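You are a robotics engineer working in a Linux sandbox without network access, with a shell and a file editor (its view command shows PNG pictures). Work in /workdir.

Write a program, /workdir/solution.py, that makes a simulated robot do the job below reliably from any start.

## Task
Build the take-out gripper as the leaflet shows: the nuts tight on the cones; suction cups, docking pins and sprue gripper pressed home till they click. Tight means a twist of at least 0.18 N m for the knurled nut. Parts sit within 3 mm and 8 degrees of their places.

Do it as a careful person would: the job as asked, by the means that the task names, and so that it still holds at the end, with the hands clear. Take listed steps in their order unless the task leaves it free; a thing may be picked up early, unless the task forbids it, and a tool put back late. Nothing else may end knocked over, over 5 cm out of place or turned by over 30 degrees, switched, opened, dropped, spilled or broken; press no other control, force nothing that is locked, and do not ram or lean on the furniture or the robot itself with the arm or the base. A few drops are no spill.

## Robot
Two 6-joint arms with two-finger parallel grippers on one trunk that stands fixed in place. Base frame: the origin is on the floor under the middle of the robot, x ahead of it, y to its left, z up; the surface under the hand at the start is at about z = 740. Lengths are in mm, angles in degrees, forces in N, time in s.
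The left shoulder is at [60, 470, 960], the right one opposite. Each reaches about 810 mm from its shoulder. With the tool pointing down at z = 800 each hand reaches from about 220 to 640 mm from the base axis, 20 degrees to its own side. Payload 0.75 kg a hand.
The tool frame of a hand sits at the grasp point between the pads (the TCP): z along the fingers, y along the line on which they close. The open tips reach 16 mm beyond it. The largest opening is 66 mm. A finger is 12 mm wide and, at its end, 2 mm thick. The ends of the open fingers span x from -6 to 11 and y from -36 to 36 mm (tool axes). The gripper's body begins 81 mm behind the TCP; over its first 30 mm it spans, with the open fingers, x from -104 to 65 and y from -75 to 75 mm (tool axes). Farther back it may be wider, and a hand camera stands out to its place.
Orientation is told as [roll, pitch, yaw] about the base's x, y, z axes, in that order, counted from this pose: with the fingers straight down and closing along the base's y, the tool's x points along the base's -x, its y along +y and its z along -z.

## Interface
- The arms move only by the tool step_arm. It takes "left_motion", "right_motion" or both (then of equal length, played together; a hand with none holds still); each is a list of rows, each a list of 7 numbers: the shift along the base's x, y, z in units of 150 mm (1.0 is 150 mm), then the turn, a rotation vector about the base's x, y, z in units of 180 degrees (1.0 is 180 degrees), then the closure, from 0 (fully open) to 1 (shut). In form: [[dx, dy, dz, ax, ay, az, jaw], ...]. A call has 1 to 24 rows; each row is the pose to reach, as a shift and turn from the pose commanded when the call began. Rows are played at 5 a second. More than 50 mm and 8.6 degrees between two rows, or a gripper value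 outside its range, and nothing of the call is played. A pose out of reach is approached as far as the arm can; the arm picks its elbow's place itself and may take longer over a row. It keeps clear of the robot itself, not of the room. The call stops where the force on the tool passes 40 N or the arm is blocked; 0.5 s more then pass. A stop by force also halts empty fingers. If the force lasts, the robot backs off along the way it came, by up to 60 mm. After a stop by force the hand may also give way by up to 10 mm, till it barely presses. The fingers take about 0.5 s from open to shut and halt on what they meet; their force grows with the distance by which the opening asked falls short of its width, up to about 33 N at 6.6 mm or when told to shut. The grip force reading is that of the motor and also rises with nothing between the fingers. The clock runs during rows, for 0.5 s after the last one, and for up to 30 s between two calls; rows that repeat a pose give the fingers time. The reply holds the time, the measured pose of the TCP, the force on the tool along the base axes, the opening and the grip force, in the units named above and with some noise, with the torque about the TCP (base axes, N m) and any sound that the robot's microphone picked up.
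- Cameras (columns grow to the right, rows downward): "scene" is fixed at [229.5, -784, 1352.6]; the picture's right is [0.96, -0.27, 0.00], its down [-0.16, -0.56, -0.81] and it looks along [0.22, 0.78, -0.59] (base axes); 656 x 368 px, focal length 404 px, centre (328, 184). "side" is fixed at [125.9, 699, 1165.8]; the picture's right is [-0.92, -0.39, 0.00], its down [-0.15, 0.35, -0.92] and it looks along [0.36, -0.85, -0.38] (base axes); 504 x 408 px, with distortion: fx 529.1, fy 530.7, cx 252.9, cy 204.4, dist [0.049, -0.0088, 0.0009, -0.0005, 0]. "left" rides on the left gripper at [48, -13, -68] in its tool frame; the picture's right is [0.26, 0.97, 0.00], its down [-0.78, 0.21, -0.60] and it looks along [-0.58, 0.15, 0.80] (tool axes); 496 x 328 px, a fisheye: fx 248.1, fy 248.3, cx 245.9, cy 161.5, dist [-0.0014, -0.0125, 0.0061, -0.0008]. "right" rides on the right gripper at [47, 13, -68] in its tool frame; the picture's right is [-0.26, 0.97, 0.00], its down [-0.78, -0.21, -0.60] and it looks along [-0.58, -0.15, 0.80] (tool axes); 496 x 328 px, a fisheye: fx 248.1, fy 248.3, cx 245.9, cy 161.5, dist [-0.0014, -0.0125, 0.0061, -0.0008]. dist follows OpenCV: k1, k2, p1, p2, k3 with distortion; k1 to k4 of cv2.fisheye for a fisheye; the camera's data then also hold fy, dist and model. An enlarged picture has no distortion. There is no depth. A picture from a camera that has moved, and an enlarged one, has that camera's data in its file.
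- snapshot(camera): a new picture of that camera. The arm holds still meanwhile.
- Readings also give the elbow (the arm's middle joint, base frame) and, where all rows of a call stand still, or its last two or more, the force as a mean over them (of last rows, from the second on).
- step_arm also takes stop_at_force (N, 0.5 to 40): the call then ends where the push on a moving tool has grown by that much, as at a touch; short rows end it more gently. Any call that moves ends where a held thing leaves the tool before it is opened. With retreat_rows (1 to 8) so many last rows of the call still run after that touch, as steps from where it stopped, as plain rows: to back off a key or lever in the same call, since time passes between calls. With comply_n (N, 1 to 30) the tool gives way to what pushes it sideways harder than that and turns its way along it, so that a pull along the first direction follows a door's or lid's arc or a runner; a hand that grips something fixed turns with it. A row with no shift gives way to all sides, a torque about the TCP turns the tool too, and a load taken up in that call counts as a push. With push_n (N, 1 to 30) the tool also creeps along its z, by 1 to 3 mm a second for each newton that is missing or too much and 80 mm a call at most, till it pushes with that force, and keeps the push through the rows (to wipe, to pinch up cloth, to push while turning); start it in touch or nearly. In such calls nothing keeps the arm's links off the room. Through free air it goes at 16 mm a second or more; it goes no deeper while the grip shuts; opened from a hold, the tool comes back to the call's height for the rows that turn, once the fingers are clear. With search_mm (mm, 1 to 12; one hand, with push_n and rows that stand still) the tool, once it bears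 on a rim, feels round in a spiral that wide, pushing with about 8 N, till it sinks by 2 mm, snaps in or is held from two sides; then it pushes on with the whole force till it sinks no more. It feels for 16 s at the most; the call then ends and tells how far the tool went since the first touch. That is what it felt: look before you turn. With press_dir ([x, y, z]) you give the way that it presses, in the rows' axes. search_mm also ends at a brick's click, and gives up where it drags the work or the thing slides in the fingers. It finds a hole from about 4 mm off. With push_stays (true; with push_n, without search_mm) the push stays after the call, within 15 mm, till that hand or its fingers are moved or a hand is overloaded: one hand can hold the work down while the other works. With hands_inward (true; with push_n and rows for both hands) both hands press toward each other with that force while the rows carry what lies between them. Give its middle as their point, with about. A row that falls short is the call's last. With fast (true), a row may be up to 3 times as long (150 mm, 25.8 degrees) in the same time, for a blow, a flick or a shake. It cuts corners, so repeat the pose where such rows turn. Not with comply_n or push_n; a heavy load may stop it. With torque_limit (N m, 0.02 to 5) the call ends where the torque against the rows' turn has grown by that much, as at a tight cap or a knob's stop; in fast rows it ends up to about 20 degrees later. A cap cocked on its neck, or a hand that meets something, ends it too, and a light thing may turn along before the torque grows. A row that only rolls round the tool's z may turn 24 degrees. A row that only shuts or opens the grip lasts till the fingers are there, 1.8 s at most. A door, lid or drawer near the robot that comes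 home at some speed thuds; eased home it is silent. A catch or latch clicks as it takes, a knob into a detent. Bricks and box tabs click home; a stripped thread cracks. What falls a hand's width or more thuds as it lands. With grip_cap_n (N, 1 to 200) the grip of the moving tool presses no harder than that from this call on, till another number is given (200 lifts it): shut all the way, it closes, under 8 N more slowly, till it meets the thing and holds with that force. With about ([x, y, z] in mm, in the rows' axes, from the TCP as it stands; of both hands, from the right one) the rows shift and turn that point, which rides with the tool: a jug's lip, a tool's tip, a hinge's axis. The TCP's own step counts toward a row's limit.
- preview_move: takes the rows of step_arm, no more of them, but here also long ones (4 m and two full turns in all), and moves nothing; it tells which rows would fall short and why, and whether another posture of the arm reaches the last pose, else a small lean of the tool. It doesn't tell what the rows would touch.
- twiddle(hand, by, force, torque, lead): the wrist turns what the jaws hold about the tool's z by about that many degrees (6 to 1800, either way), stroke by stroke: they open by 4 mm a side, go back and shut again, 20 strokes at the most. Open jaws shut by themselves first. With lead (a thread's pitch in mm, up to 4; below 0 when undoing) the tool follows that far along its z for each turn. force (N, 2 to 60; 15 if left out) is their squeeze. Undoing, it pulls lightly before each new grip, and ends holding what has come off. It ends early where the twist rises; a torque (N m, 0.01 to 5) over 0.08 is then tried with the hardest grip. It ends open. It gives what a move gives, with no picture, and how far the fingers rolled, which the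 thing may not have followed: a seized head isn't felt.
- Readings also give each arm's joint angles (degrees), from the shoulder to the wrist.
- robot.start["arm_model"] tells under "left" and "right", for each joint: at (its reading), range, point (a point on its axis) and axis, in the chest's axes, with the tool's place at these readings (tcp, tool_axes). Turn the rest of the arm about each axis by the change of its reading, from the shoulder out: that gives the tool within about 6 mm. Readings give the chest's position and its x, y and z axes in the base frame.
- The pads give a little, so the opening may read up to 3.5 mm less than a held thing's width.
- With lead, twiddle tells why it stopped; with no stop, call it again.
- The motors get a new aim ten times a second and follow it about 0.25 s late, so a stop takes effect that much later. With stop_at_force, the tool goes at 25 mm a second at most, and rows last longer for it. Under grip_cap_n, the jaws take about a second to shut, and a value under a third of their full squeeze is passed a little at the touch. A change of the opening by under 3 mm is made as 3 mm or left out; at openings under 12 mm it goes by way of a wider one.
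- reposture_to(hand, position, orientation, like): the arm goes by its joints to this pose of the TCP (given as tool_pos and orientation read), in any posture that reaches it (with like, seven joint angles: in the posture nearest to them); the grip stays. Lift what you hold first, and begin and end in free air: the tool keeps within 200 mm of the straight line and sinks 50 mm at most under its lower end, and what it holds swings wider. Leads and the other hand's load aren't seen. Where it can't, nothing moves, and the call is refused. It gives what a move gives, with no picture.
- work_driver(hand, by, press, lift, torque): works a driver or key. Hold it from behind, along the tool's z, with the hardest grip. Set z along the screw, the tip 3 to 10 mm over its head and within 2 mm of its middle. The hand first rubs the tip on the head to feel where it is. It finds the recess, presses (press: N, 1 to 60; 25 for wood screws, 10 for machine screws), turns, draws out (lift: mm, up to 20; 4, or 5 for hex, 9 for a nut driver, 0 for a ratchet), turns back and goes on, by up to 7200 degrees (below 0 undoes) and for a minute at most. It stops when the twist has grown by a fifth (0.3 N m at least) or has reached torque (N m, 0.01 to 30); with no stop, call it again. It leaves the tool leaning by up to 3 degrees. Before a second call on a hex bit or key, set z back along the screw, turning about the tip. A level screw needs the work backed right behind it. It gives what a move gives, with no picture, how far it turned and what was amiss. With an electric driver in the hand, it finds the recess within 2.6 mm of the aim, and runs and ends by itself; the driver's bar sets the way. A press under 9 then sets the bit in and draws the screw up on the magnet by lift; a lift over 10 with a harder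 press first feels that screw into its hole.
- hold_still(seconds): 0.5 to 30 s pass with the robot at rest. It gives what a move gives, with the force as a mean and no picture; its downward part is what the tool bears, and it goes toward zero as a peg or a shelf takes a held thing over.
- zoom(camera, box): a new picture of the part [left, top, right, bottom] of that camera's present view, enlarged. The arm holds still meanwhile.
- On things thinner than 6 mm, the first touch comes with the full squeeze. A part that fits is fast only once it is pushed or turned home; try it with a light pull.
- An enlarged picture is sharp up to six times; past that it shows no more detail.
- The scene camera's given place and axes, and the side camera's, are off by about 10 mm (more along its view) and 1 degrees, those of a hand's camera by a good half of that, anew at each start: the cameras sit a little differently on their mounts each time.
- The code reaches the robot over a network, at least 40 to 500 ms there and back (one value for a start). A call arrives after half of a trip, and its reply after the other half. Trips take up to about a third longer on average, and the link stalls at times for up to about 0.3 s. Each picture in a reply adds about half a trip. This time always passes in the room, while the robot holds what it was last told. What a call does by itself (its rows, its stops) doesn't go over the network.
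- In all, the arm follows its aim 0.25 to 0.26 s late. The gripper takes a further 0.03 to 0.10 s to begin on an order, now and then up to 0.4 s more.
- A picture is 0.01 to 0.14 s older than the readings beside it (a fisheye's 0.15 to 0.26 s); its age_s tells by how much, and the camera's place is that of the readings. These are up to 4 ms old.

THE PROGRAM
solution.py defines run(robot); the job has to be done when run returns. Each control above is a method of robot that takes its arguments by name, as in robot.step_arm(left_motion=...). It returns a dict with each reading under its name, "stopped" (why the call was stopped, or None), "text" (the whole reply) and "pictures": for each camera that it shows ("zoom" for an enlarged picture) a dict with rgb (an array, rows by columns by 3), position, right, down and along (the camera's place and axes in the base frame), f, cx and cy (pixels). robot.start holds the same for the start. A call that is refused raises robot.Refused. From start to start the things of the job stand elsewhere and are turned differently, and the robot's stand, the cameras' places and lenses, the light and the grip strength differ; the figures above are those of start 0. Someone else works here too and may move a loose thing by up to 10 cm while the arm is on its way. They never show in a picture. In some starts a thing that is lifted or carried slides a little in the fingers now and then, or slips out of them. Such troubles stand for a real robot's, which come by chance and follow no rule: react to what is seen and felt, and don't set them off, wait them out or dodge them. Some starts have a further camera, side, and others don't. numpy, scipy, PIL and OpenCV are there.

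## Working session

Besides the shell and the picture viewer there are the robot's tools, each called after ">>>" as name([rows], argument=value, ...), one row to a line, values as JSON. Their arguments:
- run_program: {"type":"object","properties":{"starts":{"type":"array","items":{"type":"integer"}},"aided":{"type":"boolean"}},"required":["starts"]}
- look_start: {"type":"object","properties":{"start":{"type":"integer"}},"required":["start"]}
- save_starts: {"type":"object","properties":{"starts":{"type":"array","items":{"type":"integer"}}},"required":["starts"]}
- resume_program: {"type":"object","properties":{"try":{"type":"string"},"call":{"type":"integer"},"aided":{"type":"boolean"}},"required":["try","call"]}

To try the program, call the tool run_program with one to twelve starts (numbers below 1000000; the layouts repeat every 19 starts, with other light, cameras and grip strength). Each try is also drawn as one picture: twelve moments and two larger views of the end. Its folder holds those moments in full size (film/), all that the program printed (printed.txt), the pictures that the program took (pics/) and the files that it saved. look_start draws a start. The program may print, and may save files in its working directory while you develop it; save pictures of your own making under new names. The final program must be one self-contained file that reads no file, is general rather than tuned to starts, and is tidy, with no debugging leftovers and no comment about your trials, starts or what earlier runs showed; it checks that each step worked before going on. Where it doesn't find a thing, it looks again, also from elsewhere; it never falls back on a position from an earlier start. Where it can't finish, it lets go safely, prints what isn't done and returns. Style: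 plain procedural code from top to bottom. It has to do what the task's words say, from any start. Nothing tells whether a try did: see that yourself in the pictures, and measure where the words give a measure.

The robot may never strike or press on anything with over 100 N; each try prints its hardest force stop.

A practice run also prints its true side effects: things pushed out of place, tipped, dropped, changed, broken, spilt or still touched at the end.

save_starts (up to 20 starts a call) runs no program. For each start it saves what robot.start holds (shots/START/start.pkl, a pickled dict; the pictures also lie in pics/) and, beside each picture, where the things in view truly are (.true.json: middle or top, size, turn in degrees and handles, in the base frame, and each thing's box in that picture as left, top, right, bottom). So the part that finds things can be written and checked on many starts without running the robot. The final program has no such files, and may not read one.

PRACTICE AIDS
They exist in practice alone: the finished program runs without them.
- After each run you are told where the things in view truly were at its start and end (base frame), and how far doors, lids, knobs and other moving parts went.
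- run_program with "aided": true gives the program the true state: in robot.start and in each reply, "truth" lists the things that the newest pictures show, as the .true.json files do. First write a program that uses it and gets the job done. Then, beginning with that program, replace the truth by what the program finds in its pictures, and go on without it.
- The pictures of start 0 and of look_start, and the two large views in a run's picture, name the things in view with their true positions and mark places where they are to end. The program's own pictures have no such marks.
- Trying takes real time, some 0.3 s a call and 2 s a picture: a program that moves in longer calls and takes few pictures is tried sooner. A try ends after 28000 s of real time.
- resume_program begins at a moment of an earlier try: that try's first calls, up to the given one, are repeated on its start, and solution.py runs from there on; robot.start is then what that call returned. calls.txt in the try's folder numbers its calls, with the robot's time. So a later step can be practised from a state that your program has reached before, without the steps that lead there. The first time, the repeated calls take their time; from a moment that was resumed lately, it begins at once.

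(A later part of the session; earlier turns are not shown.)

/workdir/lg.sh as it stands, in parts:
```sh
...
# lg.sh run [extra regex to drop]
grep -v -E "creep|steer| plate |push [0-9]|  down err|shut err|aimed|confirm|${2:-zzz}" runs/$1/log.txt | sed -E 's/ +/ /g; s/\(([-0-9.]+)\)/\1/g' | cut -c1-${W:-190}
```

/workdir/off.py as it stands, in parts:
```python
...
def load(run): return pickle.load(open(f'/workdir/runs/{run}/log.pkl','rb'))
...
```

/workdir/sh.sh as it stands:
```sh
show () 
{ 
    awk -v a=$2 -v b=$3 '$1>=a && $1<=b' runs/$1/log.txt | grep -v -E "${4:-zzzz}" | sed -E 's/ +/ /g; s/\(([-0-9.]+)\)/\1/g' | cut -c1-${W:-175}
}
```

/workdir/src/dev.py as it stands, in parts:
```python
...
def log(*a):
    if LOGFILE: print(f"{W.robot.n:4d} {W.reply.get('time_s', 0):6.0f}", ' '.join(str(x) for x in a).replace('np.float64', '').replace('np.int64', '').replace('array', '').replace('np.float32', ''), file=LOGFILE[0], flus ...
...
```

>>> run_program(starts=[2011,2030,2049,2068,2087,2106,1022,2001,2002,2004,2005,2006], aided=true)

```text
start 2011: the program ran to its end; ended at 739 s after 231 calls; force stops 0; side effects: none; picture: runs/033_start2011/film.png
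truly, at the start (base frame, mm): stand-off cone middle [344.0, 298.0, 751.0], turned -79.0 degrees; stand-off cone middle [590.0, 367.0, 751.0], turned -29.0 degrees; stand-off cone middle [543.0, 216.0, 751.0], turned -45.0 degrees; stand-off cone middle [610.0, 157.0, 751.0], turned -164.0 degrees; knurled nut middle [596.0, 288.0, 747.0], turned 70.0 degrees; suction cup middle [604.0, 7.0, 753.0], turned 49.0 degrees; knurled nut middle [384.0, 120.0, 747.0], turned 76.0 degrees; suction cup middle [518.0, -178.0, 753.0], turned 1.0 degrees; knurled nut middle [521.0, 427.0, 747.0], turned -142.0 degrees; suction cup middle [397.0, -261.0, 753.0], turned 11.0 degrees; knurled nut middle [405.0, 244.0, 747.0], turned 36.0 degrees; suction cup middle [325.0, -222.0, 753.0], turned -168.0 degrees; docking pin middle [370.0, -40.0, 786.0], turned -90.0 degrees; docking pin middle [370.0, -100.0, 786.0], turned -90.0 degrees; sprue gripper middle [595.0, -219.0, 780.0], turned 139.0 degrees
truly, at the end (base frame, mm): stand-off cone middle [344.0, 298.0, 751.0], turned -79.0 degrees; stand-off cone middle [590.0, 367.0, 751.0], turned -29.0 degrees; stand-off cone middle [543.0, 216.0, 751.0], turned -45.0 degrees; stand-off cone middle [610.0, 157.0, 751.0], turned -164.0 degrees; knurled nut middle [596.0, 288.0, 747.0], turned 70.0 degrees; suction cup middle [604.0, 7.0, 753.0], turned 50.0 degrees; knurled nut middle [384.0, 120.0, 747.0], turned 76.0 degrees; suction cup middle [518.0, -178.0, 753.0], turned 1.0 degrees; knurled nut middle [521.0, 427.0, 747.0], turned -142.0 degrees; suction cup middle [397.0, -261.0, 753.0], turned 11.0 degrees; knurled nut middle [405.0, 244.0, 747.0], turned 36.0 degrees; suction cup middle [325.0, -222.0, 753.0], turned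 -168.0 degrees; docking pin middle [370.0, -40.0, 786.0], turned -90.0 degrees; docking pin middle [370.0, -100.0, 786.0], turned -90.0 degrees; sprue gripper middle [595.0, -219.0, 780.0], turned 139.0 degrees; leaflet middle [760.0, -67.0, 873.0], turned -86.0 degrees

start 2030: the program ran to its end; ended at 698 s after 237 calls; force stops 0; side effects: none; picture: runs/033_start2030/film.png
truly, at the start (base frame, mm): stand-off cone middle [344.0, 298.0, 751.0], turned -79.0 degrees; stand-off cone middle [590.0, 367.0, 751.0], turned -29.0 degrees; stand-off cone middle [543.0, 216.0, 751.0], turned -45.0 degrees; stand-off cone middle [610.0, 157.0, 751.0], turned -164.0 degrees; knurled nut middle [596.0, 288.0, 747.0], turned 70.0 degrees; suction cup middle [604.0, 7.0, 753.0], turned 49.0 degrees; knurled nut middle [384.0, 120.0, 747.0], turned 76.0 degrees; suction cup middle [518.0, -178.0, 753.0], turned 1.0 degrees; knurled nut middle [521.0, 427.0, 747.0], turned -142.0 degrees; suction cup middle [397.0, -261.0, 753.0], turned 11.0 degrees; knurled nut middle [405.0, 244.0, 747.0], turned 36.0 degrees; suction cup middle [325.0, -222.0, 753.0], turned -168.0 degrees; docking pin middle [370.0, -40.0, 786.0], turned -90.0 degrees; docking pin middle [370.0, -100.0, 786.0], turned -90.0 degrees; sprue gripper middle [595.0, -219.0, 780.0], turned 139.0 degrees; leaflet middle [760.0, -67.0, 873.0], turned -86.0 degrees
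truly, at the end (base frame, mm): stand-off cone middle [344.0, 298.0, 751.0], turned -79.0 degrees; stand-off cone middle [590.0, 367.0, 751.0], turned -29.0 degrees; stand-off cone middle [543.0, 216.0, 751.0], turned -45.0 degrees; stand-off cone middle [610.0, 157.0, 751.0], turned -164.0 degrees; knurled nut middle [596.0, 288.0, 747.0], turned 70.0 degrees; suction cup middle [604.0, 7.0, 753.0], turned 49.0 degrees; knurled nut middle [384.0, 120.0, 747.0], turned 76.0 degrees; suction cup middle [518.0, -178.0, 753.0], turned 1.0 degrees; knurled nut middle [521.0, 427.0, 747.0], turned -142.0 degrees; suction cup middle [397.0, -261.0, 753.0], turned 11.0 degrees; knurled nut middle [405.0, 244.0, 747.0], turned 36.0 degrees; suction cup middle [325.0, -222.0, 753.0], turned -168.0 degrees; docking pin middle [370.0, -40.0, 786.0], turned -90.0 degrees; docking pin middle [370.0, -100.0, 786.0], turned -90.0 degrees; sprue gripper middle [595.0, -219.0, 780.0], turned 139.0 degrees; leaflet middle [760.0, -67.0, 873.0], turned -86.0 degrees
Stopped a cup could not be drawn out of its corner

start 2049: the program ran to its end; ended at 507 s after 205 calls; force stops 0; side effects: none; picture: runs/033_start2049/film.png
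truly, at the start (base frame, mm): stand-off cone middle [344.0, 298.0, 751.0], turned -79.0 degrees; stand-off cone middle [590.0, 367.0, 751.0], turned -29.0 degrees; stand-off cone middle [543.0, 216.0, 751.0], turned -45.0 degrees; stand-off cone middle [610.0, 157.0, 751.0], turned -164.0 degrees; knurled nut middle [596.0, 288.0, 747.0], turned 70.0 degrees; suction cup middle [604.0, 7.0, 753.0], turned 49.0 degrees; knurled nut middle [384.0, 120.0, 747.0], turned 76.0 degrees; suction cup middle [518.0, -178.0, 753.0], turned 1.0 degrees; knurled nut middle [521.0, 427.0, 747.0], turned -142.0 degrees; suction cup middle [397.0, -261.0, 753.0], turned 11.0 degrees; knurled nut middle [405.0, 244.0, 747.0], turned 36.0 degrees; suction cup middle [325.0, -222.0, 753.0], turned -168.0 degrees; docking pin middle [370.0, -40.0, 786.0], turned -90.0 degrees; docking pin middle [370.0, -100.0, 786.0], turned -90.0 degrees; sprue gripper middle [595.0, -219.0, 780.0], turned 139.0 degrees; leaflet middle [760.0, -67.0, 873.0], turned -86.0 degrees
truly, at the end (base frame, mm): stand-off cone middle [344.0, 298.0, 751.0], turned -79.0 degrees; stand-off cone middle [590.0, 367.0, 751.0], turned -29.0 degrees; stand-off cone middle [543.0, 216.0, 751.0], turned -45.0 degrees; stand-off cone middle [610.0, 157.0, 751.0], turned -164.0 degrees; knurled nut middle [596.0, 288.0, 747.0], turned 70.0 degrees; suction cup middle [364.0, 171.0, 752.0], turned 176.0 degrees; knurled nut middle [384.0, 120.0, 747.0], turned 76.0 degrees; suction cup middle [463.0, -3.0, 849.0], turned 28.0 degrees; knurled nut middle [521.0, 427.0, 747.0], turned -142.0 degrees; suction cup middle [397.0, -261.0, 753.0], turned 11.0 degrees; knurled nut middle [405.0, 244.0, 747.0], turned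 36.0 degrees; suction cup middle [325.0, -222.0, 753.0], turned -168.0 degrees; docking pin middle [370.0, -40.0, 786.0], turned -90.0 degrees; docking pin middle [370.0, -100.0, 786.0], turned -90.0 degrees; sprue gripper middle [595.0, -219.0, 780.0], turned 139.0 degrees; leaflet middle [760.0, -67.0, 873.0], turned -86.0 degrees

start 2068: the program ran to its end; ended at 450 s after 196 calls; force stops 0; side effects: none; picture: runs/033_start2068/film.png
truly, at the start (base frame, mm): stand-off cone middle [344.0, 298.0, 751.0], turned -79.0 degrees; stand-off cone middle [590.0, 367.0, 751.0], turned -29.0 degrees; stand-off cone middle [543.0, 216.0, 751.0], turned -45.0 degrees; stand-off cone middle [610.0, 157.0, 751.0], turned -164.0 degrees; knurled nut middle [596.0, 288.0, 747.0], turned 70.0 degrees; suction cup middle [604.0, 7.0, 753.0], turned 49.0 degrees; knurled nut middle [384.0, 120.0, 747.0], turned 76.0 degrees; suction cup middle [518.0, -178.0, 753.0], turned 1.0 degrees; knurled nut middle [521.0, 427.0, 747.0], turned -142.0 degrees; suction cup middle [397.0, -261.0, 753.0], turned 11.0 degrees; knurled nut middle [405.0, 244.0, 747.0], turned 36.0 degrees; suction cup middle [325.0, -222.0, 753.0], turned -168.0 degrees; docking pin middle [370.0, -40.0, 786.0], turned -90.0 degrees; docking pin middle [370.0, -100.0, 786.0], turned -90.0 degrees; sprue gripper middle [595.0, -219.0, 780.0], turned 139.0 degrees
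truly, at the end (base frame, mm): stand-off cone middle [344.0, 298.0, 751.0], turned -79.0 degrees; stand-off cone middle [590.0, 367.0, 751.0], turned -29.0 degrees; stand-off cone middle [543.0, 216.0, 751.0], turned -45.0 degrees; stand-off cone middle [610.0, 157.0, 751.0], turned -164.0 degrees; knurled nut middle [596.0, 288.0, 747.0], turned 70.0 degrees; suction cup middle [590.0, -127.0, 752.0], turned 23.0 degrees; knurled nut middle [384.0, 120.0, 747.0], turned 76.0 degrees; suction cup middle [463.0, -3.0, 849.0], turned 26.0 degrees; knurled nut middle [521.0, 427.0, 747.0], turned -142.0 degrees; suction cup middle [397.0, -261.0, 753.0], turned 11.0 degrees; knurled nut middle [405.0, 244.0, 747.0], turned 36.0 degrees; suction cup middle [325.0, -222.0, 753.0], turned -168.0 degrees; docking pin middle [370.0, -40.0, 786.0], turned -90.0 degrees; docking pin middle [370.0, -100.0, 786.0], turned -90.0 degrees; sprue gripper middle [595.0, -219.0, 780.0], turned 139.0 degrees; leaflet middle [760.0, -67.0, 873.0], turned -86.0 degrees

start 2087: the program ran to its end; ended at 250 s after 106 calls; force stops 0; side effects: none; picture: runs/033_start2087/film.png
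truly, at the start (base frame, mm): stand-off cone middle [344.0, 298.0, 751.0], turned -79.0 degrees; stand-off cone middle [590.0, 367.0, 751.0], turned -29.0 degrees; stand-off cone middle [543.0, 216.0, 751.0], turned -45.0 degrees; stand-off cone middle [610.0, 157.0, 751.0], turned -164.0 degrees; knurled nut middle [596.0, 288.0, 747.0], turned 70.0 degrees; suction cup middle [604.0, 7.0, 753.0], turned 49.0 degrees; knurled nut middle [384.0, 120.0, 747.0], turned 76.0 degrees; suction cup middle [518.0, -178.0, 753.0], turned 1.0 degrees; knurled nut middle [521.0, 427.0, 747.0], turned -142.0 degrees; suction cup middle [397.0, -261.0, 753.0], turned 11.0 degrees; knurled nut middle [405.0, 244.0, 747.0], turned 36.0 degrees; suction cup middle [325.0, -222.0, 753.0], turned -168.0 degrees; docking pin middle [370.0, -40.0, 786.0], turned -90.0 degrees; docking pin middle [370.0, -100.0, 786.0], turned -90.0 degrees; sprue gripper middle [595.0, -219.0, 780.0], turned 139.0 degrees; leaflet middle [760.0, -67.0, 873.0], turned -86.0 degrees
truly, at the end (base frame, mm): stand-off cone middle [344.0, 298.0, 751.0], turned -79.0 degrees; stand-off cone middle [590.0, 367.0, 751.0], turned -29.0 degrees; stand-off cone middle [543.0, 216.0, 751.0], turned -45.0 degrees; stand-off cone middle [610.0, 157.0, 751.0], turned -164.0 degrees; knurled nut middle [596.0, 288.0, 747.0], turned 70.0 degrees; suction cup middle [463.0, 83.0, 849.0], turned 22.0 degrees; knurled nut middle [384.0, 120.0, 747.0], turned 76.0 degrees; suction cup middle [518.0, -178.0, 753.0], turned 1.0 degrees; knurled nut middle [521.0, 427.0, 747.0], turned -142.0 degrees; suction cup middle [397.0, -261.0, 753.0], turned 11.0 degrees; knurled nut middle [405.0, 244.0, 747.0], turned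 36.0 degrees; suction cup middle [325.0, -222.0, 753.0], turned -168.0 degrees; docking pin middle [370.0, -40.0, 786.0], turned -90.0 degrees; docking pin middle [370.0, -100.0, 786.0], turned -90.0 degrees; sprue gripper middle [595.0, -219.0, 780.0], turned 139.0 degrees; leaflet middle [760.0, -67.0, 873.0], turned -86.0 degrees

start 2106: the program ran to its end; ended at 376 s after 187 calls; force stops 0; side effects: none; picture: runs/033_start2106/film.png
truly, at the start (base frame, mm): stand-off cone middle [344.0, 298.0, 751.0], turned -79.0 degrees; stand-off cone middle [590.0, 367.0, 751.0], turned -29.0 degrees; stand-off cone middle [543.0, 216.0, 751.0], turned -45.0 degrees; stand-off cone middle [610.0, 157.0, 751.0], turned -164.0 degrees; knurled nut middle [596.0, 288.0, 747.0], turned 70.0 degrees; suction cup middle [604.0, 7.0, 753.0], turned 49.0 degrees; knurled nut middle [384.0, 120.0, 747.0], turned 76.0 degrees; suction cup middle [518.0, -178.0, 753.0], turned 1.0 degrees; knurled nut middle [521.0, 427.0, 747.0], turned -142.0 degrees; suction cup middle [397.0, -261.0, 753.0], turned 11.0 degrees; knurled nut middle [405.0, 244.0, 747.0], turned 36.0 degrees; suction cup middle [325.0, -222.0, 753.0], turned -168.0 degrees; docking pin middle [370.0, -40.0, 786.0], turned -90.0 degrees; docking pin middle [370.0, -100.0, 786.0], turned -90.0 degrees; sprue gripper middle [595.0, -219.0, 780.0], turned 139.0 degrees; leaflet middle [760.0, -67.0, 873.0], turned -86.0 degrees
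truly, at the end (base frame, mm): stand-off cone middle [344.0, 298.0, 751.0], turned -79.0 degrees; stand-off cone middle [590.0, 367.0, 751.0], turned -29.0 degrees; stand-off cone middle [543.0, 216.0, 751.0], turned -45.0 degrees; stand-off cone middle [610.0, 157.0, 751.0], turned -164.0 degrees; knurled nut middle [596.0, 288.0, 747.0], turned 70.0 degrees; suction cup middle [630.0, -92.0, 753.0], turned -79.0 degrees; knurled nut middle [384.0, 120.0, 747.0], turned 76.0 degrees; suction cup middle [463.0, -3.0, 849.0], turned 19.0 degrees; knurled nut middle [521.0, 427.0, 747.0], turned -142.0 degrees; suction cup middle [397.0, -261.0, 753.0], turned 11.0 degrees; knurled nut middle [405.0, 244.0, 747.0], turned 36.0 degrees; suction cup middle [325.0, -222.0, 753.0], turned -168.0 degrees; docking pin middle [370.0, -40.0, 786.0], turned -90.0 degrees; docking pin middle [370.0, -100.0, 786.0], turned -90.0 degrees; sprue gripper middle [595.0, -219.0, 780.0], turned 139.0 degrees; leaflet middle [760.0, -67.0, 873.0], turned -86.0 degrees

start 1022: the program ran to its end; ended at 409 s after 210 calls; force stops 0; side effects: none; picture: runs/033_start1022/film.png
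truly, at the start (base frame, mm): stand-off cone middle [610.0, 138.0, 751.0], turned 13.0 degrees; stand-off cone middle [515.0, 142.0, 751.0], turned 31.0 degrees; stand-off cone middle [512.0, 225.0, 751.0], turned -42.0 degrees; stand-off cone middle [418.0, 175.0, 751.0], turned 64.0 degrees; knurled nut middle [431.0, 105.0, 747.0], turned 133.0 degrees; suction cup middle [459.0, -362.0, 753.0], turned 69.0 degrees; knurled nut middle [403.0, 45.0, 747.0], turned 83.0 degrees; suction cup middle [625.0, -143.0, 753.0], turned -172.0 degrees; knurled nut middle [571.0, 241.0, 747.0], turned 102.0 degrees; suction cup middle [493.0, -228.0, 753.0], turned 90.0 degrees; knurled nut middle [399.0, -32.0, 747.0], turned -65.0 degrees; suction cup middle [472.0, -148.0, 753.0], turned -151.0 degrees; docking pin middle [420.0, -90.0, 786.0], turned -90.0 degrees; docking pin middle [420.0, -150.0, 786.0], turned -90.0 degrees; sprue gripper middle [579.0, -167.0, 780.0], turned -99.0 degrees
truly, at the end (base frame, mm): stand-off cone middle [597.0, 33.0, 801.0], turned 22.0 degrees; stand-off cone middle [597.0, -54.0, 801.0], turned 140.0 degrees; stand-off cone middle [513.0, 33.0, 801.0], turned -51.0 degrees; stand-off cone middle [513.0, -54.0, 801.0], turned -167.0 degrees; knurled nut middle [431.0, 105.0, 747.0], turned 133.0 degrees; suction cup middle [459.0, -362.0, 753.0], turned 69.0 degrees; knurled nut middle [403.0, 45.0, 747.0], turned 83.0 degrees; suction cup middle [625.0, -143.0, 753.0], turned -172.0 degrees; knurled nut middle [571.0, 241.0, 747.0], turned 102.0 degrees; suction cup middle [493.0, -228.0, 753.0], turned 90.0 degrees; knurled nut middle [399.0, -32.0, 747.0], turned -65.0 degrees; suction cup middle [472.0, -148.0, 753.0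], turned -151.0 degrees; docking pin middle [420.0, -90.0, 786.0], turned -90.0 degrees; docking pin middle [420.0, -150.0, 786.0], turned -90.0 degrees; sprue gripper middle [579.0, -167.0, 780.0], turned -99.0 degrees; leaflet middle [815.0, -55.0, 873.0], turned -106.0 degrees

start 2001: the program ran to its end; ended at 131 s after 48 calls; force stops 0; side effects: none; picture: runs/033_start2001/film.png
truly, at the start (base frame, mm): stand-off cone middle [360.0, 166.0, 751.0], turned 100.0 degrees; stand-off cone middle [457.0, -206.0, 751.0], turned 0.0 degrees; stand-off cone middle [206.0, 59.0, 751.0], turned 174.0 degrees; stand-off cone middle [457.0, -67.0, 751.0], turned 150.0 degrees; knurled nut middle [294.0, 247.0, 747.0], turned -146.0 degrees; suction cup middle [454.0, -425.0, 753.0], turned -175.0 degrees; knurled nut middle [471.0, 167.0, 747.0], turned -77.0 degrees; suction cup middle [312.0, -384.0, 753.0], turned 54.0 degrees; knurled nut middle [222.0, -35.0, 747.0], turned 8.0 degrees; suction cup middle [304.0, 26.0, 753.0], turned -1.0 degrees; knurled nut middle [222.0, 183.0, 747.0], turned -5.0 degrees; suction cup middle [273.0, -228.0, 753.0], turned 1.0 degrees; docking pin middle [220.0, -190.0, 786.0], turned -90.0 degrees; docking pin middle [220.0, -250.0, 786.0], turned -90.0 degrees; sprue gripper middle [371.0, -272.0, 780.0], turned -79.0 degrees; leaflet middle [641.0, -153.0, 873.0], turned -95.0 degrees
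truly, at the end (base frame, mm): stand-off cone middle [360.0, 166.0, 751.0], turned 100.0 degrees; stand-off cone middle [457.0, -206.0, 751.0], turned 0.0 degrees; stand-off cone middle [289.0, 72.0, 751.0], turned 167.0 degrees; stand-off cone middle [457.0, -67.0, 751.0], turned 150.0 degrees; knurled nut middle [294.0, 247.0, 747.0], turned -146.0 degrees; suction cup middle [454.0, -425.0, 753.0], turned -175.0 degrees; knurled nut middle [471.0, 167.0, 747.0], turned -77.0 degrees; suction cup middle [312.0, -384.0, 753.0], turned 54.0 degrees; knurled nut middle [222.0, -35.0, 747.0], turned 8.0 degrees; suction cup middle [304.0, 26.0, 753.0], turned -1.0 degrees; knurled nut middle [222.0, 183.0, 747.0], turned -5.0 degrees; suction cup middle [273.0, -228.0, 753.0], turned 1.0 degrees; docking pin middle [220.0, -190.0, 786.0], turned -90.0 degrees; docking pin middle [220.0, -250.0, 786.0], turned -90.0 degrees; sprue gripper middle [371.0, -272.0, 780.0], turned -79.0 degrees
Stopped a cone was not where it had been seen

start 2002: the program ran to its end; ended at 300 s after 139 calls; force stops 0; side effects: none; picture: runs/033_start2002/film.png
truly, at the start (base frame, mm): stand-off cone middle [577.0, 242.0, 751.0], turned 127.0 degrees; stand-off cone middle [710.0, 383.0, 751.0], turned 117.0 degrees; stand-off cone middle [494.0, 273.0, 751.0], turned -32.0 degrees; stand-off cone middle [643.0, 139.0, 751.0], turned -12.0 degrees; knurled nut middle [457.0, 333.0, 747.0], turned 162.0 degrees; suction cup middle [625.0, -125.0, 753.0], turned 62.0 degrees; knurled nut middle [519.0, 365.0, 747.0], turned -180.0 degrees; suction cup middle [530.0, -81.0, 753.0], turned -85.0 degrees; knurled nut middle [551.0, 477.0, 747.0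], turned -177.0 degrees; suction cup middle [571.0, -256.0, 753.0], turned 21.0 degrees; knurled nut middle [368.0, 10.0, 747.0], turned -72.0 degrees; suction cup middle [473.0, -179.0, 753.0], turned 98.0 degrees; docking pin middle [420.0, 10.0, 786.0], turned -90.0 degrees; docking pin middle [420.0, -50.0, 786.0], turned -90.0 degrees; sprue gripper middle [594.0, -59.0, 780.0], turned -167.0 degrees
truly, at the end (base frame, mm): stand-off cone middle [577.0, 242.0, 751.0], turned 127.0 degrees; stand-off cone middle [487.0, 152.0, 751.0], turned 74.0 degrees; stand-off cone middle [494.0, 273.0, 751.0], turned -32.0 degrees; stand-off cone middle [597.0, 133.0, 801.0], turned 40.0 degrees; knurled nut middle [457.0, 333.0, 747.0], turned 162.0 degrees; suction cup middle [625.0, -125.0, 753.0], turned 62.0 degrees; knurled nut middle [519.0, 365.0, 747.0], turned -180.0 degrees; suction cup middle [530.0, -81.0, 753.0], turned -85.0 degrees; knurled nut middle [551.0, 477.0, 747.0], turned -177.0 degrees; suction cup middle [571.0, -256.0, 753.0], turned 21.0 degrees; knurled nut middle [368.0, 10.0, 747.0], turned -72.0 degrees; suction cup middle [473.0, -179.0, 753.0], turned 98.0 degrees; docking pin middle [420.0, 10.0, 786.0], turned -90.0 degrees; docking pin middle [420.0, -50.0, 786.0], turned -90.0 degrees; sprue gripper middle [594.0, -59.0, 780.0], turned -167.0 degrees; leaflet middle [825.0, 64.0, 873.0], turned -78.0 degrees
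Stopped lost

start 2004: the program ran to its end; ended at 441 s after 161 calls; force stops 0; side effects: none; picture: runs/033_start2004/film.png
truly, at the start (base frame, mm): stand-off cone middle [398.0, 73.0, 751.0], turned -40.0 degrees; stand-off cone middle [346.0, 161.0, 751.0], turned 7.0 degrees; stand-off cone middle [423.0, 359.0, 751.0], turned 72.0 degrees; stand-off cone middle [478.0, 189.0, 751.0], turned -124.0 degrees; knurled nut middle [597.0, -109.0, 747.0], turned -126.0 degrees; suction cup middle [351.0, -72.0, 753.0], turned 30.0 degrees; knurled nut middle [419.0, 135.0, 747.0], turned -11.0 degrees; suction cup middle [477.0, -398.0, 753.0], turned 16.0 degrees; knurled nut middle [408.0, 209.0, 747.0], turned -37.0 degrees; suction cup middle [467.0, -246.0, 753.0], turned -136.0 degrees; knurled nut middle [592.0, 101.0, 747.0], turned -130.0 degrees; suction cup middle [587.0, -193.0, 753.0], turned -101.0 degrees; docking pin middle [370.0, -140.0, 786.0], turned -90.0 degrees; docking pin middle [370.0, -200.0, 786.0], turned -90.0 degrees; sprue gripper middle [328.0, 62.0, 780.0], turned -106.0 degrees
truly, at the end (base frame, mm): stand-off cone middle [421.0, 102.0, 751.0], turned 30.0 degrees; stand-off cone middle [346.0, 164.0, 751.0], turned 5.0 degrees; stand-off cone middle [423.0, 359.0, 751.0], turned 72.0 degrees; stand-off cone middle [478.0, 189.0, 751.0], turned -124.0 degrees; knurled nut middle [597.0, -109.0, 747.0], turned -126.0 degrees; suction cup middle [501.0, 120.0, 753.0], turned 41.0 degrees; knurled nut middle [419.0, 136.0, 747.0], turned -11.0 degrees; suction cup middle [477.0, -398.0, 753.0], turned 16.0 degrees; knurled nut middle [408.0, 209.0, 747.0], turned -37.0 degrees; suction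 cup middle [467.0, -246.0, 753.0], turned -136.0 degrees; knurled nut middle [592.0, 101.0, 747.0], turned -130.0 degrees; suction cup middle [587.0, -193.0, 753.0], turned -101.0 degrees; docking pin middle [370.0, -140.0, 786.0], turned -90.0 degrees; docking pin middle [370.0, -200.0, 786.0], turned -90.0 degrees; sprue gripper middle [351.0, 131.0, 751.0], turned -88.0 degrees; leaflet middle [781.0, -162.0, 873.0], turned -81.0 degrees

start 2005: the program ran to its end; ended at 331 s after 141 calls; force stops 0; side effects: none; picture: runs/033_start2005/film.png
truly, at the start (base frame, mm): stand-off cone middle [277.0, 316.0, 751.0], turned -45.0 degrees; stand-off cone middle [283.0, 205.0, 751.0], turned -106.0 degrees; stand-off cone middle [375.0, 267.0, 751.0], turned -99.0 degrees; stand-off cone middle [263.0, 133.0, 751.0], turned 142.0 degrees; knurled nut middle [430.0, 172.0, 747.0], turned 158.0 degrees; suction cup middle [397.0, -183.0, 753.0], turned -32.0 degrees; knurled nut middle [470.0, -8.0, 747.0], turned -168.0 degrees; suction cup middle [235.0, -360.0, 753.0], turned 75.0 degrees; knurled nut middle [204.0, -36.0, 747.0], turned -51.0 degrees; suction cup middle [352.0, -261.0, 753.0], turned 160.0 degrees; knurled nut middle [458.0, 41.0, 747.0], turned -130.0 degrees; suction cup middle [473.0, -114.0, 753.0], turned -31.0 degrees; docking pin middle [220.0, -90.0, 786.0], turned -90.0 degrees; docking pin middle [220.0, -150.0, 786.0], turned -90.0 degrees; sprue gripper middle [207.0, 20.0, 780.0], turned -160.0 degrees; leaflet middle [639.0, 46.0, 873.0], turned -82.0 degrees
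truly, at the end (base frame, mm): stand-off cone middle [277.0, 316.0, 751.0], turned -45.0 degrees; stand-off cone middle [283.0, 205.0, 751.0], turned -106.0 degrees; stand-off cone middle [375.0, 267.0, 751.0], turned -99.0 degrees; stand-off cone middle [263.0, 133.0, 751.0], turned 142.0 degrees; knurled nut middle [367.0, 168.0, 747.0], turned -170.0 degrees; suction cup middle [397.0, -183.0, 753.0], turned -32.0 degrees; knurled nut middle [470.0, -8.0, 747.0], turned -168.0 degrees; suction cup middle [235.0, -360.0, 753.0], turned 75.0 degrees; knurled nut middle [204.0, -36.0, 747.0], turned -51.0 degrees; suction cup middle [327.0, -176.0, 753.0], turned 120.0 degrees; knurled nut middle [458.0, 41.0, 747.0], turned -130.0 degrees; suction cup middle [473.0, -114.0, 753.0], turned -31.0 degrees; docking pin middle [220.0, -90.0, 786.0], turned -90.0 degrees; docking pin middle [220.0, -150.0, 786.0], turned -90.0 degrees; sprue gripper middle [207.0, 20.0, 780.0], turned -160.0 degrees; leaflet middle [639.0, 46.0, 873.0], turned -82.0 degrees

start 2006: the program ran to its end; ended at 502 s after 189 calls; force stops 0; side effects: none; picture: runs/033_start2006/film.png
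truly, at the start (base frame, mm): stand-off cone middle [454.0, 183.0, 751.0], turned -74.0 degrees; stand-off cone middle [505.0, 267.0, 751.0], turned -165.0 degrees; stand-off cone middle [399.0, 258.0, 751.0], turned -99.0 degrees; stand-off cone middle [553.0, 173.0, 751.0], turned 130.0 degrees; knurled nut middle [369.0, 92.0, 747.0], turned -124.0 degrees; suction cup middle [460.0, -149.0, 753.0], turned -97.0 degrees; knurled nut middle [334.0, -20.0, 747.0], turned -70.0 degrees; suction cup middle [567.0, -163.0, 753.0], turned 16.0 degrees; knurled nut middle [608.0, 35.0, 747.0], turned 6.0 degrees; suction cup middle [518.0, -274.0, 753.0], turned 46.0 degrees; knurled nut middle [392.0, 188.0, 747.0], turned -7.0 degrees; suction cup middle [458.0, -331.0, 753.0], turned -69.0 degrees; docking pin middle [370.0, -90.0, 786.0], turned -90.0 degrees; docking pin middle [370.0, -150.0, 786.0], turned -90.0 degrees; sprue gripper middle [533.0, -335.0, 780.0], turned 169.0 degrees
truly, at the end (base frame, mm): stand-off cone middle [454.0, 183.0, 751.0], turned -74.0 degrees; stand-off cone middle [505.0, 267.0, 751.0], turned -165.0 degrees; stand-off cone middle [392.0, 60.0, 751.0], turned 31.0 degrees; stand-off cone middle [553.0, 173.0, 751.0], turned 130.0 degrees; knurled nut middle [506.0, -176.0, 747.0], turned -46.0 degrees; suction cup middle [460.0, -149.0, 753.0], turned -97.0 degrees; knurled nut middle [334.0, -20.0, 747.0], turned -70.0 degrees; suction cup middle [567.0, -163.0, 753.0], turned 16.0 degrees; knurled nut middle [608.0, 35.0, 747.0], turned 6.0 degrees; suction cup middle [518.0, -274.0, 753.0], turned 46.0 degrees; knurled nut middle [392.0, 188.0, 747.0], turned -7.0 degrees; suction cup middle [458.0, -331.0, 753.0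], turned -69.0 degrees; docking pin middle [370.0, -90.0, 786.0], turned -90.0 degrees; docking pin middle [370.0, -150.0, 786.0], turned -90.0 degrees; sprue gripper middle [533.0, -335.0, 780.0], turned 169.0 degrees; leaflet middle [796.0, -27.0, 873.0], turned -86.0 degrees
```

```bash
cd /workdir; for s in 1022 2002 2004 2005 2006; do echo "=== $s"; grep -E "plan |HIDDEN|AFTER|TROUBLE|reached in|pinched|drawn|!!|search" runs/033_start$s/log.txt | sed -E 's/ +/ /g; s/\(([-0-9.]+)\)/\1/g; s/ F \[[^]]*\] Tz [-0-9.]+//' | awk '$1>=44' | cut -c1-170 | tail -22; done
```

```text
=== 1022
 48 108 plan cone [611.3 136.8 740. ] [ 0. -0. 1.] [42. 43.5 0. ] left score -3.6 carry z [ 0.2 -0.6 -0.8] (([42. , 43.5, 0. ]), ([0., 0., 1.]))
 82 173 plan cone [513.3 226.2 740. ] [-0. 0. 1.] [-42. 43.5 0. ] left score -1.8 carry z [ 0.2 -0.1 -1. ] (([-42. , 43.5, 0. ]), ([0., 0., 1.]))
 119 226 plan cone [420.7 175.3 740. ] [0. 0. 1.] [-42. -43.5 0. ] left score -3.3 carry z [-0.6 -0.1 -0.8] (([-42. , -43.5, 0. ]), ([0., 0., 1.]))
 150 277 plan cone [515.3 142.6 740. ] [ 0. -0. 1.] [ 42. -43.5 0. ] left score -6.1 carry z [ 0. -0.1 -1. ] (([-110., 20., -50.]), ([0., 0., 1.]))
 178 355 plan cone [445.7 9.9 740. ] [0. 0. 1.] [ 42. -43.5 0. ] right score -4.3 carry z [ 0.5 -0. -0.8] (([ 42. , -43.5, 0. ]), ([0., 0., 1.]))
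=== 2002
 74 165 HIDDEN cone [489.6 150.2 740. ]
 74 165 plan cone [709.7 380. 740. ] [0. 0. 1.] [42. 43.5 0. ] left score -1.9 carry z [ 0.4 -0.1 -0.9] (([42. , 43.5, 0. ]), ([0., 0., 1.]))
 77 171 TROUBLE a cone was not where it had been seen
 80 176 search left [709.7 380. 740. ] [(np.str_('cone'), 1)]
 83 183 search left [556.7 87.1 789.1] [(np.str_('cone'), 1)]
 85 190 plan cone [644.7 135. 740. ] [ 0. -0. 1.] [42. 43.5 0. ] left score -4.5 hook z [ 0.2 -0.4 -0.9] (([ 0., 100., 0.]), -0.3)
 104 250 plan cone [643. 235.3 740. ] [ 0. -0. 1.] [42. 43.5 0. ] left score -4.7 carry z [ 0.1 -0.4 -0.9] (([42. , 43.5, 0. ]), ([0., 0., 1.]))
 136 296 TROUBLE lost
 139 300 TROUBLE lost
=== 2004
 77 203 TROUBLE a cone was not where it had been seen
 80 208 plan cone [437.6 51.1 740. ] [ 0. -0. 1.] [42. 43.5 0. ] left score 6.7 pinch z [ 0.2 -0.7 -0.7] (([-18.5, 57.1, 0. ]), 1.9)
 86 225 reached in err [ 0.3 -0.9 1.6] gap 57.3
 88 227 pinched err [ 0.7 0.6 -1.5] gap 34.2
 89 231 drawn err [ 1.1 -0.5 2.9] gap 34.2
 96 240 search left [417.9 109.5 740. ] [(np.str_('cone'), 1)]
 99 248 AFTER cone [(([420.2, 107.6, 740. ]), ('TRUE', [421.0, 102.0, 751.0], 30.0, 0))]
 123 329 HIDDEN cup [504. 66.4 740. ]
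 123 329 plan cup [351.8 -66.3 740. ] [0. 0. 1.] [42. 43.5 46. ] right score -2.7 carry z [ 0.3 -0.5 -0.8] (([42. , 43.5, 46. ]), ([0., 0., 1.]))
 126 337 TROUBLE a cup was not where it had been seen
 129 342 search right [351.8 -66.3 740. ] [(np.str_('cup'), 1)]
 131 346 search right [506.1 -53. 789.3] [(np.str_('cup'), 1)]
 133 353 search right [ 401.6 -123.7 739.3] [(np.str_('cup'), 1)]
 135 361 search left [400.7 16.3 739.3] [(np.str_('cup'), 1)]
 138 373 search right [ 506.8 -163. 739.3] [(np.str_('cup'), 1)]
 141 384 search left [505.4 57. 739.3] [(np.str_('cup'), 1)]
 144 398 plan cup [501.5 67.2 740. ] [0. 0. 1.] [42. 43.5 46. ] left score 10.0 pinch z [ 0. -0.7 -0.7] (([-2.1, 60. , 0. ]), 4.5)
 151 420 reached in err [0.4 0.1 1.4] gap 50.0
 153 423 pinched err [ 1.3 -0.6 -0.9] gap 20.9
 154 426 drawn err [0.5 0.2 1. ] gap 20.9
 158 432 search left [499.3 128.6 740. ] [(np.str_('cup'), 1)]
 161 440 AFTER cup [(([500.1, 127.3, 740. ]), ('TRUE', [501.0, 120.0, 753.0], 41.0, 0))]
=== 2005
 69 155 HIDDEN nut [374.3 98.8 740. ]
 69 155 plan nut [436.2 165.8 740. ] [0. 0. 1.] [42. 43.5 22. ] left score -0.1 carry z [ 0. -0. -1.] (([42. , 43.5, 22. ]), ([0., 0., 1.]))
 72 161 TROUBLE a nut was not where it had been seen
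 75 166 plan nut [375.1 102.2 740. ] [ 0. -0. 1.] [42. 43.5 22. ] left score 8.5 pinch z [ 0. -0.7 -0.7] (([-2.1, 60. , 0. ]), 6.1)
 81 180 reached in err [1. 0.9 1.1] gap 39.7
 83 182 pinched err [ 0.8 0. -0.2] gap 25.6
 84 185 drawn err [0.5 0. 1.8] gap 25.6
 89 191 search left [373.4 161.8 740. ] [(np.str_('nut'), 1)]
 91 196 AFTER nut [(([372.8, 162.8, 740. ]), ('TRUE', [367.0, 168.0, 747.0], -170.0, 0))]
 116 276 HIDDEN cup [ 334.8 -132.4 740. ]
 116 276 plan cup [ 357. -267.3 740. ] [0. 0. 1.] [42. 43.5 46. ] right score -1.3 carry z [ 0.2 -0.1 -1. ] (([42. , 43.5, 46. ]), ([0., 0., 1.]))
 119 280 TROUBLE a cup was not where it had been seen
 122 285 search right [ 357. -267.3 740. ] [(np.str_('cup'), 1)]
 124 290 plan cup [ 333.5 -133.1 740. ] [ 0. -0. 1.] [42. 43.5 46. ] right score 10.5 pinch z [ 0. 0.8 -0.6] (([ -2.1, -60. , 0. ]), 8.7)
 130 311 reached in err [-0.3 -0.5 2.6] gap 38.4
 132 314 pinched err [ 0.7 0.2 -1.1] gap 20.9
 133 316 drawn err [ 0.1 -1.2 1.5] gap 20.9
 138 323 search right [ 332.8 -179.6 740. ] [(np.str_('cup'), 1)]
 141 330 AFTER cup [(([ 332.1, -180.8, 740. ]), ('TRUE', [327.0, -176.0, 753.0], 120.0, 0))]
=== 2006
 110 270 plan nut [ 505. -129.2 740. ] [0. 0. 1.] [42. 43.5 22. ] right score 5.5 pinch z [ 0. 0.6 -0.8] (([ -1.6, -45. , 0. ]), 1.4)
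 115 284 reached in err [ 0.3 -0.9 2. ] gap 36.1
 117 287 pinched err [ 1. 0.2 -0.3] gap 25.7
 118 289 drawn err [-0.6 0.3 0.9] gap 25.7
 122 294 search right [ 504.2 -171.7 740. ] [(np.str_('nut'), 1)]
 125 302 AFTER nut [(([ 501.6, -174. , 740. ]), ('TRUE', [506.0, -176.0, 747.0], -46.0, 0))]
 151 382 HIDDEN cone [432.4 64.5 740. ]
 151 382 plan cone [392.6 259.8 740. ] [0. 0. 1.] [42. 43.5 0. ] left score -2.3 carry z [-0.4 -0.2 -0.9] (([42. , 43.5, 0. ]), ([0., 0., 1.]))
 154 389 TROUBLE a cone was not where it had been seen
 157 394 search left [392.6 259.8 740. ] [(np.str_('cone'), 1)]
 160 404 search right [499.9 -7.7 789.4] [(np.str_('cone'), 1)]
 163 420 search left [450. 250. 740.] [(np.str_('cone'), 1)]
 166 433 search left [270. 250. 740.] [(np.str_('cone'), 1)]
 168 439 search left [499.8 152.3 739.4] [(np.str_('cone'), 1)]
 170 448 search left [450. 430. 740.] [(np.str_('cone'), 1)]
 172 455 search left [499.8 102.3 739.4] [(np.str_('cone'), 1)]
 175 469 plan cone [431.3 63.8 740. ] [ 0. -0. 1.] [42. 43.5 0. ] left score 12.9 pinch z [ 0.7 0. -0.7] (([-60., -0., 0.]), 7.4)
 180 488 reached in err [-0.9 -0.5 2. ] gap 45.1
 182 490 pinched err [-0.2 -1.1 -0.1] gap 34.0
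 183 492 drawn err [ 0.2 -0.6 1. ] gap 34.0
 187 497 search left [386. 63.1 740. ] [(np.str_('cone'), 1)]
 189 502 AFTER cone [(([386.7, 62.5, 740. ]), ('TRUE', [392.0, 60.0, 751.0], 31.0, 0))]
```

```bash
cd /workdir && python3 - <<'E'
import pickle
L=pickle.load(open('runs/033_start2004/log.pkl','rb'))
last=None
for e in L:
    t=[(t['centre'],t['tilt']) for t in (e['truth'] or []) if 'sprue' in t['name']]
    if t and t!=last: print(e['n'],t); last=t
E
. ./sh.sh; W=150; show 033_start2004 48 90 'creep|descend|again|inhand' | head -20; echo; W=140; show 033_start2002 74 86 'creep|descend|again'; for s in 2011 2030 2049 2068 2087 2106; do echo "=== $s"; grep -E "plan |TROUBLE|in bore|slid|!!|shut|down" runs/033_start$s/log.txt | sed -E 's/ +/ /g; s/\(([-0-9.]+)\)/\1/g; s/ F \[[^]]*\] Tz [-0-9.]+//; s/plan cup //; s/\[[-0-9. ]* 46\. \] //; s/score //; s/gap 0.[0-9]//' | awk '$1>=44' | cut -c1-130 | head -$([ $s = 2011 -o $s = 2030 ] && echo 15 || echo 13); done
```

```text
5 [([328.0, 62.0, 780.0], 0)]
77 [([351.0, 131.0, 751.0], 90)]
 48 109 new cone [398.4 78.8 751. ] [ 0. -0. 1.] 0.96 ('TRUE', [398.0, 73.0, 751.0], -40.0, 0)
 48 109 new nut [419.2 140.8 747. ] [-0. 0. 1.] 1.0 ('TRUE', [419.0, 135.0, 747.0], -11.0, 0)
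 48 109 new nut [408.1 214. 747. ] [-0. 0. 1.] 0.74 ('TRUE', [408.0, 209.0, 747.0], -37.0, 0)
 48 109 new nut [590.3 106.9 747. ] [-0. 0. 1.] 0.5 ('TRUE', [592.0, 101.0, 747.0], -130.0, 0)
 48 109 new cup [352.4 -65.5 753. ] [ 0. -0. 1.] 0.47 ('TRUE', [351.0, -72.0, 753.0], 30.0, 0)
 48 109 new cup [ 469.3 -239.3 753. ] [0. 0. 1.] 0.86 ('TRUE', [467.0, -246.0, 753.0], -136.0, 0)
 48 109 new cup [ 588.6 -185.3 753. ] [0. 0. 1.] 0.49 ('TRUE', [587.0, -193.0, 753.0], -101.0, 0)
 48 109 new cone [477.8 193.3 751. ] [-0. -0. 1.] 1.0 ('TRUE', [478.0, 189.0, 751.0], -124.0, 0)
 48 109 new nut [ 598.5 -101.8 747. ] [ 0. -0. 1.] 0.52 ('TRUE', [597.0, -109.0, 747.0], -126.0, 0)
 48 109 new pin [ 371.9 -133.5 793. ] [-0. -0. 1.] 0.43 ('TRUE', [370.0, -140.0, 786.0], -90.0, 0)
 48 109 new cone [345.9 165.9 751. ] [0. 0. 1.] 0.9 ('TRUE', [346.0, 161.0, 751.0], 7.0, 0)
 48 109 new sprue [328.4 68.7 775. ] [0. 0. 1.] 0.88 ('TRUE', [328.0, 62.0, 780.0], -106.0, 0)
 48 109 new cone [421. 362. 751.] [-0. -0. 1.] 1.0 ('TRUE', [423.0, 359.0, 751.0], 72.0, 0)
 48 109 new pin [ 372. -193.3 793. ] [-0. -0. 1.] 0.92 ('TRUE', [370.0, -200.0, 786.0], -90.0, 0)
 48 109 new cup [ 480. -391. 753.] [-0. 0. 1.] 1.0 ('TRUE', [477.0, -398.0, 753.0], 16.0, 0)
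 48 109 CHECKPOINT survey
 52 141 inspect cone [396.4 78.2 740. ] (([0., 0., 0.]), 0.92, 1.8, 1.0, 0.78, 0.0) ('TRUE', [398.0, 73.0, 751.0], -40.0, 0)
 58 150 down err [-0.2 0.7 -0. ] F [-3.8 3.7 1. ] Tz -0.07 gap 44.9
 59 151 shut err [-0. -0.7 0.2] F [-3.1 3.5 2.7] Tz -0.03 gap 34.2
 74 196 HIDDEN cone [437.9 50.4 740. ]

 74 165 HIDDEN cone [489.6 150.2 740. ]
 74 165 plan cone [709.7 380. 740. ] [0. 0. 1.] [42. 43.5 0. ] left score -1.9 carry z [ 0.4 -0.1 -0.9] (([42. , 43.5, 0. ]), ([0., 0., 1.])
 77 171 TROUBLE a cone was not where it had been seen
 80 176 search left [709.7 380. 740. ] [(np.str_('cone'), 1)]
 83 183 search left [556.7 87.1 789.1] [(np.str_('cone'), 1)]
 85 190 new cone [644.7 135. 751. ] [ 0. -0. 1.] 0.62 ('TRUE', [643.0, 139.0, 751.0], -12.0, 0)
 85 190 plan cone [644.7 135. 740. ] [ 0. -0. 1.] [42. 43.5 0. ] left score -4.5 hook z [ 0.2 -0.4 -0.9] (([ 0., 100., 0.]), -0.3)
=== 2011
 48 110 [603.9 5.3 740. ] [ 0. -0. 1.] right -7.0 hook z [ 0.3 0.7 -0.7] (([ -0., -55., 0.]), 1.8)
 63 166 in bore err [ 2.3 -0.1 3.9] 
 65 170 slid err [-0.9 -1.4 -2. ] 
 69 177 [602.9 5.3 740. ] [-0. -0. 1.] right -7.9 hook z [ 0.3 0.7 -0.7] (([ -0., -55., 0.]), 0.9)
 80 212 in bore err [2.3 0.7 4.6] 
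 82 216 slid err [ 0.5 0.7 -1.7] 
 86 223 [602.9 5.4 740. ] [-0. -0. 1.] right -7.9 hook z [ 0.3 0.7 -0.7] (([ -0., -55., 0.]), 0.9)
 97 259 in bore err [0.4 1. 6.8] 
 99 264 slid err [ 1.5 -0.3 -1. ] 
 103 270 [603. 4.9 740. ] [ 0. -0. 1.] right -7.8 hook z [ 0.3 0.7 -0.7] (([ -0., -55., 0.]), 1.0)
 116 310 !! ['right hand out of reach, approached as far as the arm can: row 1 (row 1: joint 2 at its end (1 is at the shoulder); 
 116 311 TROUBLE the right hand was stopped: out of reach
 119 316 [603.1 5. 740. ] [ 0. -0. 1.] right -7.7 hook z [ 0.3 0.7 -0.7] (([ -0., -55., 0.]), 1.1)
 130 350 in bore err [2.7 0.4 2.6] 
 132 355 slid err [-0.2 -0.5 -2.3] 
=== 2030
 48 101 [604.6 5.4 740. ] [ 0. -0. 1.] right -7.0 hook z [ 0.3 0.7 -0.7] (([ -0., -55., 0.]), 1.8)
 65 152 in bore err [ 3.5 -1.7 1.6] 
 67 156 slid err [-0.2 -1.7 -2.8] 
 71 163 [604. 5.4 740. ] [-0. -0. 1.] right -7.5 hook z [ 0.3 0.7 -0.7] (([ -0., -55., 0.]), 1.3)
 85 199 in bore err [3.2 0.6 2.9] 
 87 203 slid err [ 0.4 -0.1 -2.1] 
 91 210 [603.8 5.1 740. ] [-0. -0. 1.] right -7.6 hook z [ 0.3 0.7 -0.7] (([ -0., -55., 0.]), 1.2)
 104 246 in bore err [ 2.6 -0.5 4.8] 
 106 250 slid err [ 0.7 -0.6 -0.7] 
 110 257 [603.8 5.1 740. ] [-0. -0. 1.] right -7.6 hook z [ 0.3 0.7 -0.7] (([ -0., -55., 0.]), 1.2)
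 121 294 !! ['right hand out of reach, approached as far as the arm can: row 1 (row 1: joint 2 at its end (1 is at the shoulder); 
 121 295 TROUBLE the right hand was stopped: out of reach
 124 299 [604. 4.9 740. ] [-0. -0. 1.] right -7.5 hook z [ 0.3 0.7 -0.7] (([ -0., -55., 0.]), 1.3)
 137 332 in bore err [ 3.2 -1.4 1.5] 
 139 336 slid err [-0.6 -0.2 -2.8] 
=== 2049
 48 108 [605.1 6.6 740. ] [ 0. -0. 1.] right -9.1 hook z [ 0.3 0.6 -0.7] (([ -0., -55., 0.]), -1.6)
 69 185 in bore err [1.3 0.8 2.3] 
 71 190 slid err [-0.8 -1.3 -2.6] 
 75 196 [604.2 6.5 740. ] [ 0. -0. 1.] right -7.6 hook z [ 0.3 0.7 -0.7] (([ -0., -55., 0.]), 1.2)
 88 231 in bore err [ 2.8 -1. 3. ] 
 90 235 slid err [ 0.6 -1.6 -2.4] 
 96 253 [607.6 0.8 748.5] [ 0.1 -0.9 0.3] right -2.3 hook z [ 0.4 0.5 -0.8] (([ 14.2, -53.1, 0. ]), 4.0)
 108 283 in bore err [-1.3 0.6 -1.4] 
 110 287 slid err [-3.4 -1.5 -8.2] 
 114 294 [612.7 -39.3 766. ] [-0. -0. -1.] right -3.9 hook z [ 0.3 0.6 -0.8] (([-14.2, -53.1, 0. ]), 2.1)
 129 346 in bore err [ 0.7 -0.2 0.3] 
 131 350 slid err [-3.1 3.6 0. ] 
 136 362 [593.9 -90.7 740. ] [-0. 0. 1.] right -9.7 carry z [ 0.2 0.3 -0.9] (([-42. , -43.5, 46. ]), ([0., 0., 1.]))
=== 2068
 48 97 [605.2 6.6 740. ] [-0. -0. 1.] right -9.1 hook z [ 0.3 0.6 -0.7] (([ -0., -55., 0.]), -1.6)
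 65 163 in bore err [ 2.3 -1. 5.5] 
 67 167 slid err [-0.3 -1.4 -1.4] 
 73 184 [606.3 7.3 740. ] [-0. 0. 1.] right -8.4 hook z [ 0.3 0.7 -0.6] (([ -0., -55., 0.]), 0.7)
 88 235 in bore err [1.9 0.7 3.8] 
 90 239 slid err [-0.6 2.6 4.2] 
 95 249 [605.9 0.5 748.5] [ 0. -1. 0.3] right -3.0 hook z [ 0.4 0.5 -0.8] (([ -0., -55., 0.]), 2.3)
 114 308 in bore err [-0.3 1.4 -0.2] 
 116 312 slid err [-2.5 1.1 -4.1] 
 121 321 [609.7 -55.9 751.5] [ 0.4 -0.9 0.1] right 4.9 hook z [ 0.3 0.4 -0.9] (([ 27.5, -47.6, 0. ]), 9.0)
 135 350 in bore err [-1.4 2.5 -0.9] 
 137 354 slid err [-5.7 10.8 0.4] 
 141 362 [629.3 -87.3 748.5] [-0. -1. 0.3] right 6.5 pinch z [ 0.3 0.3 -0.9] (([-46. , -38.6, 0. ]), 1.6)
=== 2087
 48 107 [604.7 5.1 740. ] [ 0. -0. 1.] right -6.9 hook z [ 0.3 0.7 -0.7] (([ -0., -55., 0.]), 2.0)
 53 142 TROUBLE a cup was not where it had been seen
 61 167 [634.8 -71.1 740. ] [0. 0. 1.] right -7.3 carry z [ 0.2 0.7 -0.7] (([-42. , 43.5, 46. ]), ([0., 0., 1.]))
 71 197 down err [ 0.4 0.1 -1.1] gap 38.2
 72 198 shut err [ 0.3 0.4 -1.1] gap 22.7
=== 2106
 48 95 [605.5 6.7 740. ] [ 0. -0. 1.] right -8.6 hook z [ 0.3 0.7 -0.6] (([ -0., -55., 0.]), 0.5)
 61 142 in bore err [2. 0.9 2.4] 
 63 146 slid err [ 0. -1.9 -4.6] 
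 67 152 [604. 6.1 740. ] [ 0. -0. 1.] right -7.9 hook z [ 0.3 0.7 -0.7] (([ -0., -55., 0.]), 1.0)
 79 183 in bore err [ 2.7 -0.3 2.3] 
 81 186 slid err [ 0.7 -1.1 -3.5] 
 85 192 [607. 0.4 748.5] [ 0.1 -0.9 0.3] right -2.0 hook z [ 0.3 0.6 -0.8] (([ 14.2, -53.1, 0. ]), 4.6)
 100 223 in bore err [-0. 0.2 -0.3] 
 102 227 slid err [-4.2 0.9 -6.4] 
 107 238 [623.9 -50.5 751.5] [ 0.5 -0.9 0.1] right -0.0 hook z [ 0.5 0.4 -0.8] (([-38.9, -38.9, 0. ]), 15.0)
 124 271 in bore err [ 0.1 -0.9 0.5] 
 126 275 slid err [-3.2 -1.6 -7.1] 
 130 283 [613.9 -53.2 748.5] [ 0.3 -0.9 0.3] right 8.0 hook z [ 0.3 0.4 -0.8] (([ 27.5, -47.6, 0. ]), 12.2)
```

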